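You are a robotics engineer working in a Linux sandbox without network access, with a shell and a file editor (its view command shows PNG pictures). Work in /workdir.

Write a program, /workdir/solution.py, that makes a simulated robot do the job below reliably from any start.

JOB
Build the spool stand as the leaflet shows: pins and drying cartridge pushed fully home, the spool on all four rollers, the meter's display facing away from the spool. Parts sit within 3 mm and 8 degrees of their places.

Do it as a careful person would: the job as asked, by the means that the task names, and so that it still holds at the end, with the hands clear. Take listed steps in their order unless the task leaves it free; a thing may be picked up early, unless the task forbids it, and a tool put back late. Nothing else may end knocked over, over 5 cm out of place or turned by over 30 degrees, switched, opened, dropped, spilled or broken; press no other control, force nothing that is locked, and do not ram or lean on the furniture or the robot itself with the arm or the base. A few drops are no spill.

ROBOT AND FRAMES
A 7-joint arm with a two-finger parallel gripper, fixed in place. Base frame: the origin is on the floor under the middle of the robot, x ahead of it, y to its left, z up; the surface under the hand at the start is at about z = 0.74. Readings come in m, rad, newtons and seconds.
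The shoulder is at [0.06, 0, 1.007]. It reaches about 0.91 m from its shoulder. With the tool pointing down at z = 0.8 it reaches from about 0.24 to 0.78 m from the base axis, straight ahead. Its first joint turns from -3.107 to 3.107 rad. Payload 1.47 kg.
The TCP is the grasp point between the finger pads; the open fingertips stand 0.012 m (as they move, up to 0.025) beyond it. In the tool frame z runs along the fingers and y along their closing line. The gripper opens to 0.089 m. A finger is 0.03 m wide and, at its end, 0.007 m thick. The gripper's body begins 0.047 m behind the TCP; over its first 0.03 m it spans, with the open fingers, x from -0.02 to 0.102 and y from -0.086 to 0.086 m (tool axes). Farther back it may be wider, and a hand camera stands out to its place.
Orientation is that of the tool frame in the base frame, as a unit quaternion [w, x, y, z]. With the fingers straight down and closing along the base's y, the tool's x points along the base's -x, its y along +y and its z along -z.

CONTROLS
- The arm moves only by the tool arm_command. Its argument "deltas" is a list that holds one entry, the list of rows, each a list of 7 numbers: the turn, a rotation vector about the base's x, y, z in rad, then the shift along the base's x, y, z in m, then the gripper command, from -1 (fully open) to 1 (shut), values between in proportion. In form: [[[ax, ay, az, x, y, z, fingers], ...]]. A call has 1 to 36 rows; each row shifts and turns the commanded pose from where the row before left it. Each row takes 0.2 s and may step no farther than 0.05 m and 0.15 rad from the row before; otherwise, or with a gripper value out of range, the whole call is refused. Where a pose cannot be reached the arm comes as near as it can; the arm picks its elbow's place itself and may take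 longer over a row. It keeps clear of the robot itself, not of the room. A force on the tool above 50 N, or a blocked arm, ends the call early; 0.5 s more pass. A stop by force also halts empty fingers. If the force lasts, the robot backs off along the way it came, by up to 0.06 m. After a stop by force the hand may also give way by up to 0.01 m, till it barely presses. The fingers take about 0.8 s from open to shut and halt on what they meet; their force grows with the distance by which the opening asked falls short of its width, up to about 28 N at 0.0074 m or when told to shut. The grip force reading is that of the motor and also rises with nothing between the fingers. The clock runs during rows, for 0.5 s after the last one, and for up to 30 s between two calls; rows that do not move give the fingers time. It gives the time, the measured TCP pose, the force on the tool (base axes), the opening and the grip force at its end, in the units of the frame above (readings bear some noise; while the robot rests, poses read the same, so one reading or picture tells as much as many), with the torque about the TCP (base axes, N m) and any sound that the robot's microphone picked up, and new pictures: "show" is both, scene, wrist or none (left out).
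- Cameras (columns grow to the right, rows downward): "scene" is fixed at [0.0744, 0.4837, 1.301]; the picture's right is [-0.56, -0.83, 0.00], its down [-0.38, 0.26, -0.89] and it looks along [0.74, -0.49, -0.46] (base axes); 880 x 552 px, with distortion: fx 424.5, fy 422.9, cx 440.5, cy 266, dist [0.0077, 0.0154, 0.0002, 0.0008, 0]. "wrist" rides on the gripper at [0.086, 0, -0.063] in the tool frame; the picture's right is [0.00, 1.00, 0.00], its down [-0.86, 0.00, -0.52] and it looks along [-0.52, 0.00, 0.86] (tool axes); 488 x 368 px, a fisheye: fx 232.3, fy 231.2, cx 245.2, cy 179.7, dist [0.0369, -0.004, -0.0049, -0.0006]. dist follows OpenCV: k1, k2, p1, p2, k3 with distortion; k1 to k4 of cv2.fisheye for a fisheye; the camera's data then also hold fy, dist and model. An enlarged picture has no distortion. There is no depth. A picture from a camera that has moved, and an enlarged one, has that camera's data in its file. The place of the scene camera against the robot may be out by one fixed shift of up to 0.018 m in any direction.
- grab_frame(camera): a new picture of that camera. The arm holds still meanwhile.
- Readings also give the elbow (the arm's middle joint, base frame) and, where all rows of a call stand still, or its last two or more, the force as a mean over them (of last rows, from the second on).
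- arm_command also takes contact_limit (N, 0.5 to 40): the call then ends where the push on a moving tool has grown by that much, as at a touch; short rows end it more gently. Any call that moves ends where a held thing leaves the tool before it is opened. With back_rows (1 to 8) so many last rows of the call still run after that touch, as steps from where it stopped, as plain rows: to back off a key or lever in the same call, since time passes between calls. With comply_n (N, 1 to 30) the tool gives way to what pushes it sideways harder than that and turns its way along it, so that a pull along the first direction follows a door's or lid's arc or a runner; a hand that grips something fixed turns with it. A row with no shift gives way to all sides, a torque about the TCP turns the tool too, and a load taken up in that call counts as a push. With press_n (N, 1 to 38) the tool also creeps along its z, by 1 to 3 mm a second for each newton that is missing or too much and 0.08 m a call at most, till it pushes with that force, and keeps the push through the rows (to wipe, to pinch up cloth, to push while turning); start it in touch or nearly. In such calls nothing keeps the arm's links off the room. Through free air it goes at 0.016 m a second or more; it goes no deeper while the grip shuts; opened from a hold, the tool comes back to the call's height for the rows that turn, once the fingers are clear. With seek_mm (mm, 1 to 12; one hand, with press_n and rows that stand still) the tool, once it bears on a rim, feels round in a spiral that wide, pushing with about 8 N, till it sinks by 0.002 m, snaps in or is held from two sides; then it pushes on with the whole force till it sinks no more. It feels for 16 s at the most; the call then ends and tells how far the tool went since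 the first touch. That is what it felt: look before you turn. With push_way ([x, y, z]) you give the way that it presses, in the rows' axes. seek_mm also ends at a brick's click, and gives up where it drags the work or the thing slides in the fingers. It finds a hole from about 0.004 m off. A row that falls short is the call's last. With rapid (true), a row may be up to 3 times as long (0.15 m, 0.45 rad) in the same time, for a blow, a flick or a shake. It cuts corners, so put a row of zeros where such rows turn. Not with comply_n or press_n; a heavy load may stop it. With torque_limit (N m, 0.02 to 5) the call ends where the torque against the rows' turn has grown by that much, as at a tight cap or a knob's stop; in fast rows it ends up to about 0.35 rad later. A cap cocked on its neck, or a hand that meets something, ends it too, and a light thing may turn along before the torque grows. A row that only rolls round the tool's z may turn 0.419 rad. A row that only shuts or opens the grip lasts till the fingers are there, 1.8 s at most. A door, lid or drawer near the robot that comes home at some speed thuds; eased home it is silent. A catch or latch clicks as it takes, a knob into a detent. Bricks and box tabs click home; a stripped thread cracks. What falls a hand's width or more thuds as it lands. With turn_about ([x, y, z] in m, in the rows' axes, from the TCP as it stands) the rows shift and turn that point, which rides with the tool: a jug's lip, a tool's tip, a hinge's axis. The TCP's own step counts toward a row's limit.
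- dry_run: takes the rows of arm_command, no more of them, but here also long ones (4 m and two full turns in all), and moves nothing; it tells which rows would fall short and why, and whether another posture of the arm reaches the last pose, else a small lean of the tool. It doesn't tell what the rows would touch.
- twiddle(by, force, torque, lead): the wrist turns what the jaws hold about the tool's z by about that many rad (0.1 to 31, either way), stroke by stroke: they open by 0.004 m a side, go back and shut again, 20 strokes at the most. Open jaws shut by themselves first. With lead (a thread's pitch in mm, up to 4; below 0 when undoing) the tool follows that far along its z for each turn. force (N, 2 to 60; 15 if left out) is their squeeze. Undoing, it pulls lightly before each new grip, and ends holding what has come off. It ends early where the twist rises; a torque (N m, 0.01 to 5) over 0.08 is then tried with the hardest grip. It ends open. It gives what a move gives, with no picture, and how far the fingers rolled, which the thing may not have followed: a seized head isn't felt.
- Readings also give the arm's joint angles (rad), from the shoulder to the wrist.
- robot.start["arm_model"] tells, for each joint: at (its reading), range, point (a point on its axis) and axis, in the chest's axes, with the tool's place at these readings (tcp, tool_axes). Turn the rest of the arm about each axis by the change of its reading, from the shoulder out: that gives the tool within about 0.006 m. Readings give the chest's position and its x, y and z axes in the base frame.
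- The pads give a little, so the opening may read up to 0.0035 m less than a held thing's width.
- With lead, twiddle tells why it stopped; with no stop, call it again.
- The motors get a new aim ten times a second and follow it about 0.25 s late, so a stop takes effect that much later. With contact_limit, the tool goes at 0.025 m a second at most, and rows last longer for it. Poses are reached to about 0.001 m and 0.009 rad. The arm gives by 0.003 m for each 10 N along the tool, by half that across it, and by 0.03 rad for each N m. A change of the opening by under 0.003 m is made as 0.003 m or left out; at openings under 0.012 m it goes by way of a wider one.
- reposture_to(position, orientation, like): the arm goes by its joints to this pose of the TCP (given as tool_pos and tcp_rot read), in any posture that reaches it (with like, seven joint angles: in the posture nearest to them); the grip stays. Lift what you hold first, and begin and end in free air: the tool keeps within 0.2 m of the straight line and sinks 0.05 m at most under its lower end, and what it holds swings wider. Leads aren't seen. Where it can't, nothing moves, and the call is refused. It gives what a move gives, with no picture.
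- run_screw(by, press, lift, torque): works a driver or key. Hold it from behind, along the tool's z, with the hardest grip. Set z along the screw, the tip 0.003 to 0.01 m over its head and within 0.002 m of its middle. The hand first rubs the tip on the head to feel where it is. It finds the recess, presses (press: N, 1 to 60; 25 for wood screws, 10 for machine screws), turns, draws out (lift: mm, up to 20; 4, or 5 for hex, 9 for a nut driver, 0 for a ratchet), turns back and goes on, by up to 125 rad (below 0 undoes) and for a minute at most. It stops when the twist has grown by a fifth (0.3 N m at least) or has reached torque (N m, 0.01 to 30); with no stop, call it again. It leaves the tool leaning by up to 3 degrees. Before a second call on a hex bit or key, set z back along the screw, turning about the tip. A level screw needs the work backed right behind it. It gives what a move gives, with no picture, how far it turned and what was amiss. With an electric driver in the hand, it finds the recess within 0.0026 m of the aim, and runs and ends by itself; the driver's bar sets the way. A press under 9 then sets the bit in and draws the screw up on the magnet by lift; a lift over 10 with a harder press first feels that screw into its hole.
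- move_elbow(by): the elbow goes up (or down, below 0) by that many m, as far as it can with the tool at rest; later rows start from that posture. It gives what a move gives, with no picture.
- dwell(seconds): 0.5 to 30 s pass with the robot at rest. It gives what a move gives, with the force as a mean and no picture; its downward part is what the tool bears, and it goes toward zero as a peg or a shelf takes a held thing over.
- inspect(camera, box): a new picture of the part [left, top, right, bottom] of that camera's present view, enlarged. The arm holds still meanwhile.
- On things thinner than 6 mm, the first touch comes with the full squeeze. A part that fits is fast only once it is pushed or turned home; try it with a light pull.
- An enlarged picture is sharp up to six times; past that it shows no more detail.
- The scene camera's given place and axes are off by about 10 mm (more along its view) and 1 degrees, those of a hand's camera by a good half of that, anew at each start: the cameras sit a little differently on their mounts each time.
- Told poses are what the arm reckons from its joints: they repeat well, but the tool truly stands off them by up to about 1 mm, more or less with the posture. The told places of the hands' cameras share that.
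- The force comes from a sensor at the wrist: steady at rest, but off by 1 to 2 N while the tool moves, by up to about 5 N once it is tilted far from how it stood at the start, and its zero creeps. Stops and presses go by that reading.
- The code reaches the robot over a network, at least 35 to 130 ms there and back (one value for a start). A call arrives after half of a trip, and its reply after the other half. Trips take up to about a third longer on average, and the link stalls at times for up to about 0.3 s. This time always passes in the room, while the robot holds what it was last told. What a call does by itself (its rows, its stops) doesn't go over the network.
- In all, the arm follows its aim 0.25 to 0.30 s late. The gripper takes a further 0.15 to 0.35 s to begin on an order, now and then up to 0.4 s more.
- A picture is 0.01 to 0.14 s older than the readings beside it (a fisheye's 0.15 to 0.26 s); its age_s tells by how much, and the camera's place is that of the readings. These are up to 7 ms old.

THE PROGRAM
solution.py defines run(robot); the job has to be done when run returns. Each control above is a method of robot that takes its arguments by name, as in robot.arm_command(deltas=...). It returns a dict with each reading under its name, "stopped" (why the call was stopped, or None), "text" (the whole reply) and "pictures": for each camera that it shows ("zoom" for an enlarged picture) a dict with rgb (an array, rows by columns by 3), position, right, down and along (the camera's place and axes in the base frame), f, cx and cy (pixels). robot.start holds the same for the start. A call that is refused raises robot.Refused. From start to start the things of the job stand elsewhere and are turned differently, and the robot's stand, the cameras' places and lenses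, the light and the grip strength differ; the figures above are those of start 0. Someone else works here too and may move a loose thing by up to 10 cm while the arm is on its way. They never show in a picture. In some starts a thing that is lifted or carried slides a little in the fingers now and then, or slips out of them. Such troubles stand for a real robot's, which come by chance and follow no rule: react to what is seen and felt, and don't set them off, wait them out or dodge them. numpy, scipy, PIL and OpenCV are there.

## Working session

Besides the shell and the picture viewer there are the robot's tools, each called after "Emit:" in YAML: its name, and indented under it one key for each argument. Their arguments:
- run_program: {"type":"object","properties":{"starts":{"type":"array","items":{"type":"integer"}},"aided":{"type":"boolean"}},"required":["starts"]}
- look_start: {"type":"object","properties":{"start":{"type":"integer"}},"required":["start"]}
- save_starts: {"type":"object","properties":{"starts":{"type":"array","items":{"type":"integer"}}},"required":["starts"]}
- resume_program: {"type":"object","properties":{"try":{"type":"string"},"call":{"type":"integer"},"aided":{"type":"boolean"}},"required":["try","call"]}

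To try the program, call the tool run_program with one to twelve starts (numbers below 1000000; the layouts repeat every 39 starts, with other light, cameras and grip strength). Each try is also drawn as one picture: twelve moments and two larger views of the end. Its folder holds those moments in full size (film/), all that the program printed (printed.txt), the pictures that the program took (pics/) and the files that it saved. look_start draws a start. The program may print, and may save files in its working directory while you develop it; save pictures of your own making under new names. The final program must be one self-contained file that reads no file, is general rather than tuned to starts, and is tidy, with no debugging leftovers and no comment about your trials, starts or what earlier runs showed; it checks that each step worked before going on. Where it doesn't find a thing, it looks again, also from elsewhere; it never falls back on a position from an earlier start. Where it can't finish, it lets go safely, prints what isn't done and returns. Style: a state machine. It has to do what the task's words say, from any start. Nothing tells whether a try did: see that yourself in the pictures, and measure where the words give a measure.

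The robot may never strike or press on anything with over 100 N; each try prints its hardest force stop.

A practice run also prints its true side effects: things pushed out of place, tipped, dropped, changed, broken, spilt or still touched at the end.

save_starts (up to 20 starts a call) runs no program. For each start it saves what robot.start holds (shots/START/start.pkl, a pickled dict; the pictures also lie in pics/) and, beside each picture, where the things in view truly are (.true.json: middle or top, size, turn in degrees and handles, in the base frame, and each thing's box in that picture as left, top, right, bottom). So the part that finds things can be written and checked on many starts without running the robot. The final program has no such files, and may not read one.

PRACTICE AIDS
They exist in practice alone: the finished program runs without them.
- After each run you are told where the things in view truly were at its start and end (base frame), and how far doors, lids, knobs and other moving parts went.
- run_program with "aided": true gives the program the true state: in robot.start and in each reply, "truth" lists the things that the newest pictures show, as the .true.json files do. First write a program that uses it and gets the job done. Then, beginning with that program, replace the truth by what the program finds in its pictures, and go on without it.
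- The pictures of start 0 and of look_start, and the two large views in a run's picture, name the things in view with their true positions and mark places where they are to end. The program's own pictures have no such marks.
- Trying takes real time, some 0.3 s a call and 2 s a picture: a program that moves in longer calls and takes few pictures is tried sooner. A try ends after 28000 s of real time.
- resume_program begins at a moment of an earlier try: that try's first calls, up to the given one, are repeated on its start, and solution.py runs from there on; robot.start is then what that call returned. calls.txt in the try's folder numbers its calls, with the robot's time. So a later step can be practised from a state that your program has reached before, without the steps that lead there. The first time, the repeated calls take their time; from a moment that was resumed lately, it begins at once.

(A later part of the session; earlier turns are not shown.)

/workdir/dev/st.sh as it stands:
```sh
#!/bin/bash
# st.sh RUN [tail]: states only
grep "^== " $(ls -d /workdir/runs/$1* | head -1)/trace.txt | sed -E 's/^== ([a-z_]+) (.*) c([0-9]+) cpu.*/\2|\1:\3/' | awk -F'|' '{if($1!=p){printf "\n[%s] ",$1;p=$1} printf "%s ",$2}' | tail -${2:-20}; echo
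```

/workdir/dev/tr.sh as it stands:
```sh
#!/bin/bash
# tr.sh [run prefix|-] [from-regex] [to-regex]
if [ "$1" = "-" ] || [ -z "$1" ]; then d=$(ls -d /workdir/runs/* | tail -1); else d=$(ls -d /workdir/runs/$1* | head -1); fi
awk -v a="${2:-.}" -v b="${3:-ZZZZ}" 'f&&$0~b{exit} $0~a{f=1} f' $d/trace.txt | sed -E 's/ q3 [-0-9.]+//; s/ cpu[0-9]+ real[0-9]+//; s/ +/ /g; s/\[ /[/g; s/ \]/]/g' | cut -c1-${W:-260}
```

```bash
cd /workdir && dev/st.sh 030_start3 6 | cut -c1-900; W=185 dev/tr.sh 030_start3 | grep -B5 "== lost" | grep -v "^--" | head -50
```

```text
[None] locate:0 calibrate:4 survey:13 choose:57 
[roller 1] draw_base:57 choose:57 reach:57 grasp:62 carry:64 align:66 lower_in:69 lost:73 survey:75 survey:88 survey:109 choose:142 draw_base:142 choose:142 reach:142 grasp:146 survey:150 choose:169 draw_base:169 choose:169 reach:169 grasp:173 survey:177 choose:200 draw_base:200 choose:200 survey:200 choose:235 draw_base:235 choose:235 reach:235 grasp:239 carry:241 align:243 carry:246 align:249 carry:252 lost:252 survey:254 choose:276 draw_base:276 choose:276 reach:276 grasp:280 carry:282 align:284 lower_in:287 release:290 check:292 choose:293 
[roller 2] reach:293 grasp:297 carry:299 align:301 carry:304 lost:306 survey:308 choose:321 draw_base:321 choose:321 reach:321 grasp:325 carry:327 align:329 carry:332 align:335 carry:338 lost:338 survey:340 survey:359 survey:376 choose:385 draw_base:385 choose:385 reach:385 grasp:389 carry:391 align:393 lower_in:396 lost:399 survey:401 choose:422 draw_base:422 choose:422 reach:422 grasp:427 carry:429 align:433 lower_in:436 release:439 check:441 choose:442 
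[roller 3] survey:442 choose:462 draw_base:462 choose:462 reach:462 grasp:467 survey:471 survey:481 survey:498 choose:507 draw_base:507 choose:507 reach:507 grasp:511 survey:515 choose:529 draw_base:529 choose:529 survey:529 choose:552 draw_base:552 choose:552 reach:552 grasp:557 survey:561 choose:574 draw_base:574 choose:574 reach:574 grasp:578 carry:580 align:582 lower_in:585 lost:587 survey:589 choose:606 draw_base:606 choose:606 reach:606 grasp:610 carry:612 align:614 lower_in:617 release:620 check:622 choose:623 
[roller 4] survey:623 choose:636 draw_base:636 choose:636 survey:636 choose:654 draw_base:654 choose:654 survey:654 survey:675 survey:685 choose:698 draw_base:698 choose:698 survey:698 choose:721 draw_base:721 choose:721 survey:721 choose:738 draw_base:738 choose:738 survey:738 choose:756 draw_base:756 choose:756 survey:756 choose:777 draw_base:777 choose:777 survey:777 give_up:777 park:777 report:778 
== lower_in roller 1 c69 held [-0.2 0.4 13.5] [180. 0.1 0.]
 c70 t184 3 [530.5 52.1 821.9] e [-0.7 0.4 -0.4] 5 F [0.1, -0.1, 0.2] w29.6/5 q7 -1.3 
 c71 t185 20 [531.1 52. 820.1] e [-0.1 0.3 0.] 5 F [0.0, 0.0, 0.2] w29.6/5 q7 -1.3 STOP
 c72 t187 19 [531.6 52. 819.8] e [0.4 0.3 0.] 5 F [0.2, 0.1, 0.2] w29.6/5 q7 -1.3 STOP
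 c73 t195 3 [530.4 51.4 776.9] e [-0.8 -0.3 -42.9] 6 F [0.0, -0.5, 1.7] w28.9/3 q7 -1.2 STOP the tool went since the first touch: [-0.001, -0.0002, -0.0422] stopped in row 3: it sank an
== lost roller 1 c73 held [-0.2 0.4 13.5] [180. 0.1 0.]
== align roller 1 c249 held [0.4 0.4 13.2] [-180. 0.2 -0.]
 #100 sight_held roller [531.4 51.6 818.6] [0. 0. 77.8] d [0. 0. 0. 0. -0. 0.] m1.17 s0.92 c0.76 seen0.97 = 1.30
 c251 t673 2 [531. 51.2 825.1] e [0.1 0. 0.3] 5 F [0.4, -0.4, -0.4] w29.6/4 q7 -1.2 
 c252 t674 2 [530.5 51.1 837.] e [-0.4 -0.1 0.2] 5 F [0.0, -0.5, -0.4] w29.6/4 q7 -1.2 
== carry roller 1 c252 held [0.5 0.4 13.2] [-180. 0.2 -0.]
== lost roller 1 c252 held [0.5 0.4 13.2] [-180. 0.2 -0.]
 c303 t808 2 [522.5 11.3 824.4] e [-0.2 0. 0.2] 6 F [0.1, -0.3, -0.3] w29.6/4 q7 -1.4 
 c304 t809 2 [522.4 11.4 836.8] e [-0.3 0.1 0.6] 6 F [0.0, -0.5, -0.4] w29.6/4 q7 -1.4 
== carry roller 2 c304 held [-0. 0.4 12.8] [-180. -0.3 -180.]
 c305 t810 4 [522.4 11.4 836.7] e [-0.4 0.1 0.6] 6 F [0.2, -0.3, -0.6] w29.6/4 q7 -1.4 
 c306 t811 2 [522.6 11.4 831.1] e [-0.2 0.1 -0.1] 6 F [0.1, -0.4, -0.5] w29.6/4 q7 -1.4 
== lost roller 2 c306 held [-0. 0.4 12.8] [-180. -0.3 -180.]
== align roller 2 c335 held [0.2 0.4 12.9] [180. 0.2 0.2]
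 #131 sight_held roller [523.2 11.1 818.6] [0. -0.1 78.3] d [0. -0. -0. 0.3 -0.1 -0.4] m1.16 s0.92 c0.78 seen0.97 = 1.31
 c337 t880 2 [523. 11. 824.8] e [0.1 -0. -0.4] 3 F [0.2, -0.3, -0.4] w29.6/4 q7 -1.3 
 c338 t881 2 [522.7 10.9 837.4] e [-0.2 -0.1 0.2] 3 F [0.0, -0.1, -0.2] w29.6/4 q7 -1.3 
== carry roller 2 c338 held [0.2 0.4 12.9] [180. 0.3 0.2]
== lost roller 2 c338 held [0.2 0.4 12.9] [180. 0.3 0.2]
 #155 sight_base base [542.5 28. 740.] [0. -0. -101.9] d [0.1 0.3 -0. -0.3 -0.4 33.2] m0.50 s0.85 c1.00 seen0.26 = 1.35
== lower_in roller 2 c396 held [-0.4 0.4 13.1] [-180. 0.2 -0.]
 c397 t1011 3 [523.3 11.5 821.4] e [0.1 -0.1 -0.4] 9 F [0.6, -0.4, -0.3] w29.6/5 q7 -1.3 
 c398 t1013 20 [522.9 12.1 819.3] e [-0.3 0.5 0.1] 9 F [0.5, -0.3, 0.2] w29.6/5 q7 -1.3 STOP
 c399 t1014 19 [523.2 12. 819.1] e [0. 0.4 -0.] 9 F [0.5, -0.4, -0.3] w29.3/4 q7 -1.3 STOP
== lost roller 2 c399 held [-0.4 0.4 13.1] [-180. 0.2 -0.]
 #222 sight_held roller [610.1 34.8 812.1] [-0.2 0.2 -102.] d [-0. -0.1 -0.1 1. -0.2 -0.2] m1.20 s0.92 c0.80 seen0.97 = 1.32
 #223 sight_base base [542.1 28.5 739.9] [0. 0. -101.8] d [-0.1 -0. -0.1 0.1 -0.1 2.1] m0.66 s0.78 c1.00 seen0.22 = 1.28
== lower_in roller 3 c585 held [-0. 0.4 14.2] [-180. -0.1 179.9]
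 c586 t1461 3 [609.6 34.9 823.6] e [-0. -0.5 0.8] 7 F [0.6, -0.7, -0.1] w29.6/4 q7 -1.2 
 c587 t1466 21 [610.3 35.4 795.9] e [0.7 0. 1.6] 6 F [-0.6, -0.2, 1.8] w29.6/4 q7 -1.2 
== lost roller 3 c587 held [-0. 0.4 14.2] [-180. -0.1 179.9]
```

```bash
cd /workdir; ls; wc -l src/*.py
```

```text
build.py
dev
pics
runs
shots
solution.py
src
start0
  112 src/a_geometry.py
  207 src/b_shapes.py
  305 src/c_vision.py
  139 src/d_arm.py
  119 src/e_parts.py
  337 src/f_world.py
  178 src/g_eyes.py
  504 src/h_job.py
 1901 total
```

```bash
cd /workdir; cat src/h_job.py
```

```text
# ---------------------------------------------------------------- the job

SQUEEZE = 0.0028


class Job:
    """A state machine: each state is a method that returns the next one."""

    def __init__(self, robot):
        self.arm = Arm(robot)
        self.eyes = Eyes(self.arm)
        self.world = World(self.arm.chain)
        self.step = self.thing = self.grip = self.target = self.held = self.short = None
        self.tries, self.attempts, self.surveyed = Counter(), 0, False

    def run(self):
        state = self.locate
        while state:
            state = self.perform(state)

    def perform(self, state):
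        try:
            return state()
        except self.arm.robot.Refused as refusal:
            print(f"The robot refused a call: {refusal}")
            self.arm.aim = self.arm.tool
            if not self.again("refusal", 3):
                return self.report
            return self.locate if self.world.table is None else self.survey

    def again(self, what, most):
        """Counts an attempt at something within the present step; tells whether it is still allowed."""
        key = (what, self.step and self.step.name)
        self.tries[key] += 1
        return self.tries[key] <= most

    @property
    def kind(self):
        return self.step.kind

    @property
    def way(self):
        """The direction in which the present part goes into its seat."""
        return self.world.goal(self.step)[:3, 0] if self.kind.pushed else -Z

    # ------------------------------------------------------------ moving and looking

    def travel(self, goal, low=False):
        arm, world = self.arm, self.world
        if goal is None or arm.chain.solve(goal, spare=0.02) is None:
            return False
        roll, trip = arm.joints[6], (arm.aim, goal, arm.opening, self.held is not None and (self.kind.shape, self.held))
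        path = low and world.low_route(*trip, roll) or world.route(*trip, roll) or world.detour(*trip)
        if path is None:
            return False
        arrived = arm.move(*path[:-1])
        if not arrived and not arm.reading["stopped"]:
            arm.shift(-0.03 * outward(arm.aim[:3, 3]), contact_limit=4)
        arm.raise_elbow()
        if not near(arm.tool, arm.aim, 0.0018, 0.03):
            arm.aim = arm.tool
        return arrived and (near(arm.aim, goal, MM, 0.001) or arm.move(goal, contact_limit=8))

    def face(self, point, distance, yaws=np.arange(-2.8, 2.9, 0.4), suits=lambda eye: True):
        """Aims the camera at a point, from a side (yaws count from straight out) with a free line of sight."""
        poses = [viewpoint(point, heading(point) + yaw, tilt, distance) for yaw in yaws for tilt in (0, 0.26, 0.52, 0.78)]
        poses = [T for T in poses if suits(eye := apply(T, MOUNT[:3, 3])) and not self.world.hides(point, eye)]
        return self.travel(self.world.cheapest(poses, self.arm.opening, lambda T: np.zeros(3))[0])

    def overviews(self, middle, turns):
        """Pictures of the table from high up, round about a point."""
        views = []
        radius = norm(middle[:2])
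        lean = math.atan((radius - max(0.47, radius - 0.14)) / 0.46)
        for yaw in heading(middle) + np.array(turns):
            point = np.array([radius * math.cos(yaw), radius * math.sin(yaw), TABLE])
            if self.travel(viewpoint(point, yaw, 0.54 + lean, 0.46 / math.cos(lean))):
                views.append(self.eyes.frame())
        return views

    def carried(self, view):
        return [] if self.held is None else [(self.kind.shape, view.tool @ self.held)]

    def sight_base(self, view, reach=0.008):
        """Brings the base's pose up to date from a picture, if it is still about where it was."""
        world = self.world
        fit = best_fit([view], BASE, fan(flat(world.base), 2, 2), spread([4, 4, 0.5], [0.15, 0.15, 1.5]), reach,
                       world.built()[1:] + self.carried(view), keep=2)
        if fit.score > GOOD_FIT:
            world.base = fit.T
        return fit.score > GOOD_FIT

    def sight_fitted(self, view, step):
        """The pose of a step's part from a picture, if it is in its seat or on the way in; else None."""
        kind, goal = step.kind, self.world.goal(step)
        way = goal[:3, 0] if kind.pushed else -Z
        guesses = [moved(goal, -way * short) for short in np.arange(0, kind.entry, 0.006)]
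        if kind is CARTRIDGE:
            guesses += [nudged(T, np.r_[0, 0, 0, unit(np.cross(way, Z)) * sag]) for T in guesses for sag in (0.05, 0.1)]
        slack = [4, kind.play, kind.play] if kind.pushed else [kind.play, kind.play, 3]
        fit = best_fit([view], kind.shape, guesses, doubt(kind, goal, slack, 1.5, goal[:3, :3]), 0.004,
                       self.world.built(step) + self.carried(view), keep=2 + len(guesses) // 7)
        return kind.like(fit.T, goal) if fit.score > GOOD_FIT else None

    def sight_held(self, view):
        """Brings the held part's pose in the hand up to date from a picture; tells whether it is about where it was."""
        kind, T, axes = self.kind, view.tool @ self.held, view.tool[:3, :3]
        others = self.world.built()
        fit = best_fit([view], kind.shape, [T], doubt(kind, T, [0.7, 0.3, 1.2], [0.7, 1, 0.7], axes), 0.002, others)
        loose = doubt(kind, T, [6, 0.5, 6], [1.5, 8, 1.5], axes)
        for half, step, reach, margin in ((4, 2, 0.004, 0.08), (48, 6, 0.02, 0.15)):
            if fit.sharp < 0.8:
                guesses = fan(T, half, step, axes[:, 1], (view.tool - T)[:3, 3])
                slid = best_fit([view], kind.shape, guesses, loose, reach, others, keep=4)
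                fit = slid if slid.score > max(fit.score, GOOD_FIT) + margin else fit
        if fit.score < FAIR_FIT:
            return False
        self.held = inv(view.tool) @ kind.like(fit.T, T)
        return near(view.tool @ self.held, T, 0.004, 0.09)

    def sight_seat(self, view):
        """Brings up to date what the present part is fitted to: the base, and for the cartridge the spool on it."""
        found = self.sight_base(view)
        if self.kind is CARTRIDGE and (T := self.sight_fitted(view, STEPS[-2])) is not None:
            self.world.seated["spool"] = inv(self.world.base) @ T
            return True
        return found

    def seat_view(self, wide=False):
        """A picture of the present part and its seat; a wide one, as for the large parts, takes in more of the base."""
        part = self.arm.tool @ self.held if self.held is not None else self.world.goal(self.step)
        ends = part[:3, 3], self.world.goal(self.step)[:3, 3]
        margin = 0.05 if wide or self.kind is SPOOL else 0.035 if self.kind is CARTRIDGE else 0.02
        return self.eyes.zoom(np.mean(ends, axis=0), self.kind.shape.radius + margin + norm(ends[1] - ends[0]) / 2)

    def held_view(self):
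        return self.eyes.zoom(apply(self.arm.tool, self.held[:3, 3]), self.kind.shape.radius + 0.02)

    def holding(self):
        return abs(self.arm.opening - self.grip.width) < 0.003 and self.arm.reading["grip_force"] > 4

    def tool_short_of_seat(self, distance):
        """The cartridge is kept high in the bore: rubbing on its floor would tip the spool and jam."""
        goal = self.kind.like(self.world.goal(self.step), self.arm.aim @ self.held)
        return moved(goal @ inv(self.held), Z * 0.0013 * (self.kind is CARTRIDGE) - self.way * distance)

    def way_left(self):
        """How far the held part still is from its seat, along its way in."""
        return (self.world.goal(self.step)[:3, 3] - apply(self.arm.tool, self.held[:3, 3])) @ self.way

    # ------------------------------------------------------------ states: finding things

    def locate(self):
        """Rises into the working posture and looks for the base."""
        arm, world = self.arm, self.world
        views = [View(p, table_gain(p["rgb"], self.eyes.gain)) for p in arm.robot.start["pictures"].values()]
        patches = [(area, *point) for view in views for point, area in blobs(view, [BLUE], 15) if area > 3000]
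        middle = np.array(max(patches)[1:]) if patches else arm.tool[:3, 3]
        middle = np.r_[unit(middle[:2]) * np.clip(norm(middle[:2]), 0.45, 0.7), TABLE]
        high = viewpoint(np.r_[unit(middle[:2]) * 0.47, TABLE], heading(middle), 0.54, 0.46)
        arm.reposture(high, arm.chain.solve(high))
        for yaw in (0, -0.6, 0.6, -1.2, 1.2):
            world.base = find_base(self.overviews(middle, [yaw]), [])
            if world.base is not None:
                return self.calibrate
        return self.give_up

    def calibrate(self):
        """Views the base from several sides to learn how the camera sits on the hand."""
        middle = self.world.base[:3, 3] + Z * 0.02
        views = [self.eyes.zoom(middle, 0.14) for yaw in (-2, -0.7, 0.7, 2) if self.face(middle, 0.3, [yaw])]
        base = self.eyes.calibrate(views, self.world.base)
        if base is None:
            return self.locate if self.again("calibrate", 3) else self.give_up
        self.world.base = base
        return self.survey

    def survey(self):
        """Looks over the whole table: finds the base again, and every part that is still to be fitted."""
        world = self.world
        if not self.again("survey", 9):
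            return self.give_up
        count = 3 + (self.tries["survey", self.step and self.step.name] - 1) % 3
        views = self.overviews(world.base[:3, 3], np.linspace(1, -1, count) * (0.2 * count - 0.1))
        base = find_base(views, self.carried(views[0])) if views else None
        if base is None or (plan := chart(views)).sum() < 1000:
            return self.survey
        world.table, world.bare_spots = map_table(plan)
        world.leaflet = world.leaflet if (leaflet := find_leaflet(plan)) is None else leaflet
        if not near(base, world.base, 0.006, 0.04):
            world.base, middle = base, base[:3, 3] + Z * 0.02
            if self.face(middle, 0.33):
                self.sight_base(self.eyes.zoom(middle, 0.14), 0.02)
        for kind in KINDS:
            self.take_stock(kind, views)
        self.surveyed = True
        if any(self.missing(kind) for kind in KINDS) and self.again("search", 2):
            return self.survey
        return self.choose if self.held is None else self.carry

    def missing(self, kind):
        """How many parts of a kind are neither fitted, nor held, nor known to lie somewhere."""
        wanted = sum(step.kind is kind and step.name not in self.world.seated for step in STEPS)
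        known = sum(thing.kind is kind for thing in self.world.loose) + (self.held is not None and self.kind is kind)
        return max(0, wanted - known)

    def take_stock(self, kind, views):
        """Forgets the parts of a kind that are gone from their places, and looks closely at new ones."""
        world = self.world
        screens = [] if world.leaflet is None else [(LEAFLET, world.leaflet)]
        spots = [(point, view) for view in views for point, area in blobs(view, kind.tones, kind.stored.height)
                 if kind.areas[0] < area < kind.areas[1] and world.inland(point) > -0.02
                 and view.shows(point[None], screens + self.carried(view))[0]]
        close = 0.01 + 0.6 * kind.shape.radius
        world.loose = [thing for thing in world.loose if thing.kind is not kind
                       or any(norm((point - thing.T[:3, 3])[:2]) < close for point, _ in spots)]
        spots.sort(key=lambda spot: (world.unlikely(kind, spot[0]), -sum(norm(p - spot[0]) < close for p, _ in spots),
                                     norm(spot[0] - spot[1].eye)))
        tried, most = [], self.missing(kind) + 4
        for point, view in spots:
            parts = world.built()[1:] + [(thing.kind.shape, thing.T) for thing in world.loose]
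            if (self.missing(kind) and len(tried) < most and all(norm(point - p) > close for p in tried)
                    and view.shows(point[None], parts)[0]):
                tried.append(point)
                self.examine(kind, point)

    def examine(self, kind, point):
        """Looks closely for a part near a point, from a second side too unless it is in its holder, and notes it."""
        world, views, thing = self.world, [], None

        def suits(eye):
            if thing and kind is METER and facing(views[0].eye, thing.T) < 0.45:
                return facing(eye, thing.T) > 0.48
            return all(angle(eye - point, view.eye - point) > 0.5 for view in views)

        while len(views) < 2 and not (thing and thing.stored) and self.face(point, 0.22 + kind.shape.radius, suits=suits):
            views.append(self.eyes.zoom(point, 0.025 + 1.3 * kind.shape.radius))
            thing = identify(views, kind, point, world.floors(point), world.built() + self.carried(views[-1]))
        if thing and all(apart(thing.T, T)[0] > 0.008 for shape, T in world.solids() if shape is kind.shape):
            thing.front_known = kind is not METER or settle_display(views, thing)
            world.loose.append(thing)

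    # ------------------------------------------------------------ states: taking a part

    def choose(self):
        """Takes up the leaflet's next step, and picks the part and the grip for it."""
        world = self.world
        self.step = next((step for step in STEPS if step.name not in world.seated), None)
        if self.step is None:
            return self.review if self.again("review", 2) else self.park
        if self.surveyed:
            return self.draw_base
        goal = world.goal(self.step)
        things = [thing for thing in world.loose if thing.kind is self.kind]
        entered = [thing for thing in things if world.partly_in(self.step, thing.T)]
        if entered and self.kind.pushed:
            world.loose.remove(entered[0])
            return self.check
        plans = [(*world.grasping(thing, goal), thing) for thing in things if thing.front_known]
        if not plans or min(plan[2] for plan in plans) == math.inf:
            world.loose = [thing for thing in world.loose if thing not in things]
            return self.survey
        self.grip, self.target, _, self.thing = min(plans, key=lambda plan: plan[2] + apart(plan[3].T, goal)[0])
        return self.reach

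    def draw_base(self):
        """If that eases the work still to do, takes hold of the base and slides it a little."""
        arm, world = self.arm, self.world
        self.surveyed, plan = False, world.drawing()
        if plan is None or not self.again("draw", 2):
            return self.choose
        shift, grip = plan
        arm.set_opening(grip.opening)
        if (self.travel(backed(world.base @ grip.T, STAND_OFF))
                and self.sight_base(self.eyes.zoom(apply(world.base, grip.T[:3, 3]), 0.1))):
            T = world.base @ grip.T
            if arm.move(backed(T, STAND_OFF - 0.005), T, step=0.015, contact_limit=4):
                arm.set_opening(grip.width - SQUEEZE)
                arm.shift(shift, step=0.005, contact_limit=15)
                arm.set_opening(grip.opening)
            arm.move(backed(arm.aim, STAND_OFF), step=0.015)
        return self.survey

    def reach(self):
        """Goes to just short of the part and looks at it again."""
        arm, thing = self.arm, self.thing
        arm.set_opening(self.grip.opening)
        if not self.again("reach", 10):
            return self.give_up
        if self.travel(backed(self.target, STAND_OFF)):
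            view = self.eyes.zoom(thing.T[:3, 3], 0.012 + 1.2 * thing.kind.shape.radius)
            fit = refit([view], thing, self.world.built(), 0.012)
            if fit.score > GOOD_FIT:
                T = thing.kind.like(fit.T, thing.T)
                stayed = near(T, thing.T, 0.005, 0.08)
                self.target, thing.T = T @ inv(thing.T) @ self.target, T
                return self.grasp if stayed else self.choose
        self.world.loose.remove(thing)
        return self.survey

    def grasp(self):
        """Closes on the part and lifts it out."""
        arm, thing = self.arm, self.thing
        self.world.loose.remove(thing)
        arm.move(backed(self.target, STAND_OFF - 0.005), self.target, step=0.015, contact_limit=4)
        if apart(arm.tool, self.target)[0] < 0.003:
            arm.set_opening(self.grip.width - SQUEEZE)
            if self.holding():
                self.held, self.attempts = inv(self.target) @ thing.T, 0
                self.world.empty_holders += thing.holder()
                return self.carry
            arm.set_opening(self.grip.opening)
        arm.move(backed(arm.aim, STAND_OFF), step=0.015)
        return self.survey

    def lost(self):
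        """The part has left the fingers: looks for it."""
        print(f"The {self.kind.name} slipped out of the fingers.")
        self.held = None
        self.arm.set_opening(self.grip.opening)
        self.arm.shift(Z * 0.03)
        return self.survey

    # ------------------------------------------------------------ states: fitting a part

    def carry(self):
        """Brings the part over its seat and looks for the seat."""
        kind, world = self.kind, self.world
        if not self.holding():
            return self.lost
        if not self.again("carry", 14):
            return self.give_up
        home = world.placing(kind, world.goal(self.step), self.held, self.grip.opening)[0]
        if home is None or self.attempts >= 4:
            return self.set_down
        arrived = self.travel(moved(home, -self.way * (kind.entry + HOVER)), low=True)
        if not self.holding():
            return self.lost
        return self.align if arrived and self.sight_seat(self.seat_view(wide=True)) else self.survey

    def align(self):
        """Sees how the part lies in the hand, holds it just before its seat and measures both once more."""
        self.attempts += 1
        if self.sight_held(self.held_view()):
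            self.arm.move(self.tool_short_of_seat(self.kind.entry + 0.005), step=0.015, contact_limit=5)
            if self.holding() and self.sight_held(view := self.seat_view()) and self.sight_seat(view):
                return self.slide_in if self.kind.pushed else self.lower_in
            self.arm.shift(-self.way * HOVER)
        return self.carry

    def lower_in(self):
        """Lowers the part into its seat; where it stops on the rim, feels round for the opening."""
        arm, kind = self.arm, self.kind
        arm.move(self.tool_short_of_seat(kind.entry + 0.002), step=0.002)
        for _ in range(2):
            if self.way_left() > 0.0015:
                arm.move(self.tool_short_of_seat(-0.002), step=0.0015, contact_limit=4)
        if self.way_left() > kind.entry - 0.003 and self.holding():
            arm.seek(-Z, 6, 3)
        for force in (4, 12):
            if 0.0015 < self.way_left() < kind.entry - 0.003:
                arm.shift(-Z * (self.way_left() + 0.002 + force * 0.0003), step=0.002, contact_limit=force)
        if not self.holding():
            return self.lost
        view = self.seat_view()
        self.sight_seat(view)
        self.sight_held(view)
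        if self.way_left() < 0.0025:
            return self.release
        arm.shift(Z * (kind.entry + HOVER - self.way_left()), step=0.01)
        return self.carry

    def slide_in(self):
        """Pushes the part in from the side in stages, watching that what takes it is not pushed away.

        The first push is aimed a hair away from the base's middle, the way the base would yield.
        """
        arm, kind = self.arm, self.kind
        aside = self.world.base[:3, 1] * 0.008 * self.step.seat[1, 3]
        arm.move(moved(self.tool_short_of_seat(kind.entry + 0.002), aside))
        left = kind.entry
        for share in (0.22, 0.38, 0.3, 0.3):
            stage = max(left - share * kind.entry, -0.0005)
            arm.move(moved(self.tool_short_of_seat(stage), aside), step=0.004, contact_limit=6)
            if not self.holding():
                return self.lost
            view = self.seat_view()
            self.sight_seat(view)
            self.sight_held(view)
            left, aside = self.way_left(), 0
            if left < 0.001 or left > stage + 0.003:
                break
        if left < kind.entry / 2:
            return self.release
        arm.shift(-self.way * (kind.entry - left + HOVER), step=0.005)
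        return self.carry

    def release(self):
        arm = self.arm
        arm.set_opening(self.grip.opening)
        self.held = None
        arm.move(backed(arm.aim, 0.015), backed(arm.aim, STAND_OFF), step=0.015)
        return self.check

    def check(self):
        """Looks, from more sides if need be, whether the part sits where it belongs."""
        world, kind, step = self.world, self.kind, self.step
        T = None
        for yaws in (None, (0, -1, 1), (-2, 2)):
            if T is None and (yaws is None or self.face(world.goal(step)[:3, 3], 0.2 + kind.shape.radius, yaws)):
                world.seated[step.name] = inv(world.base) @ world.goal(step)
                view = self.seat_view()
                if self.sight_seat(view):
                    T = self.sight_fitted(view, step)
                del world.seated[step.name]
        if T is None or not self.again("check", 8):
            return self.survey
        goal, thing = world.goal(step), Thing(kind, T)
        if kind is METER and self.face(T[:3, 3], 0.24, suits=lambda eye: facing(eye, T) > 0.48):
            settle_display([self.eyes.zoom(T[:3, 3], 0.05)], thing)
        distance, turned = apart(thing.T, goal)
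        self.short = max(0.0, (goal - T)[:3, 3] @ self.way)
        if kind.pushed and world.partly_in(step, T):
            if self.again("first press", 1) or (self.short > 0.001 and self.again("press", 2)):
                return self.press_home
        if distance < 0.0025 and turned < 0.1:
            world.seated[step.name] = inv(world.base) @ T
            print(f"Fitted: {step.name}, {distance / MM:.1f} mm and {math.degrees(turned):.1f} degrees off.")
        else:
            world.loose.append(thing)
        return self.choose

    def press_home(self):
        """Squeezes the part and what takes it between the fingers, so that nothing else is pushed along."""
        arm, way, width, short = self.arm, self.way, self.kind.squeezes[0].width, self.short
        T, _, opening = self.world.squeezing(self.step, short)
        arm.set_opening(opening)
        if T is not None and self.travel(backed(T, STAND_OFF)):
            if arm.move(T, step=0.005, contact_limit=4):
                for left in np.arange(short - 0.002, 0, -0.003):
                    arm.move(moved(T, way * (short - left) / 2))
                    arm.set_opening(width + left + 0.002)
                arm.move(moved(T, way * short / 2))
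                arm.set_opening(0)
                arm.set_opening(arm.opening + 0.007)
            arm.move(backed(arm.aim, STAND_OFF), step=0.015)
        return self.check

    def set_down(self):
        """Lays the part on the table in a way that lets it be taken better."""
        world, goal = self.world, self.world.goal(self.step)
        best, least = None, 2 * REGRASP
        for thing, T in itertools.islice(world.layings(self.kind, self.held, self.grip.opening), 40):
            if least >= REGRASP and (cost := world.grasping(thing, goal)[2]) < least:
                best, least = T, cost
        return self.survey if best is not None and self.again("set down", 4) and self.lay(best) else self.give_up

    def lay(self, T):
        """Lowers the held part at a tool pose until it touches, and lets go."""
        arm = self.arm
        if not self.travel(moved(T, Z * HOVER), low=True) and self.holding():
            return False
        if self.holding():
            arm.shift(-Z * 2 * HOVER, step=0.002, contact_limit=3)
        self.release()
        return True

    # ------------------------------------------------------------ states: ending

    def review(self):
        """Looks at the finished stand from several sides, and takes up again any step whose seat shows no part."""
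        world = self.world
        middle, doubted = apply(world.base, [0, 0, 0.06]), {step.name: False for step in STEPS if step.kind is not ROLLER}
        for yaw in (0, -1, 1, -2, 2, -2.6, 2.6):
            if doubted and self.face(middle, 0.3, [yaw]) and self.sight_base(view := self.eyes.zoom(middle, 0.15)):
                for step in (step for step in STEPS if step.name in doubted):
                    goal, T = world.goal(step), self.sight_fitted(view, step)
                    doubted[step.name] |= Outline(view, step.kind.shape, goal, world.built(step)).seen > 0.2
                    if T is not None and apart(T, goal)[0] < 0.003:
                        del doubted[step.name]
        world.seated = {name: T for name, T in world.seated.items() if not doubted.get(name)}
        return self.choose if any(doubted.values()) else self.park

    def give_up(self):
        """Lays down what the hand still holds: on a bare spot, or else right where it is."""
        if self.held is not None:
            ways = itertools.islice(self.world.layings(self.kind, self.held, self.grip.opening), 4)
            if not any(self.lay(T) for _, T in ways):
                self.arm.shift(Z * (TABLE - self.arm.aim[2, 3]), step=0.004, contact_limit=3)
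                self.release()
        return self.park

    def park(self):
        """Takes the hand up and away."""
        self.arm.shift(Z * np.clip(1.0 - self.arm.aim[2, 3], 0, 0.15))
        return self.report

    def report(self):
        missing = [step.name for step in STEPS if step.name not in self.world.seated]
        print("Not done: " + ", ".join(missing) + "." if missing else "The spool stand is built.")


def run(robot):
    Job(robot).run()
```

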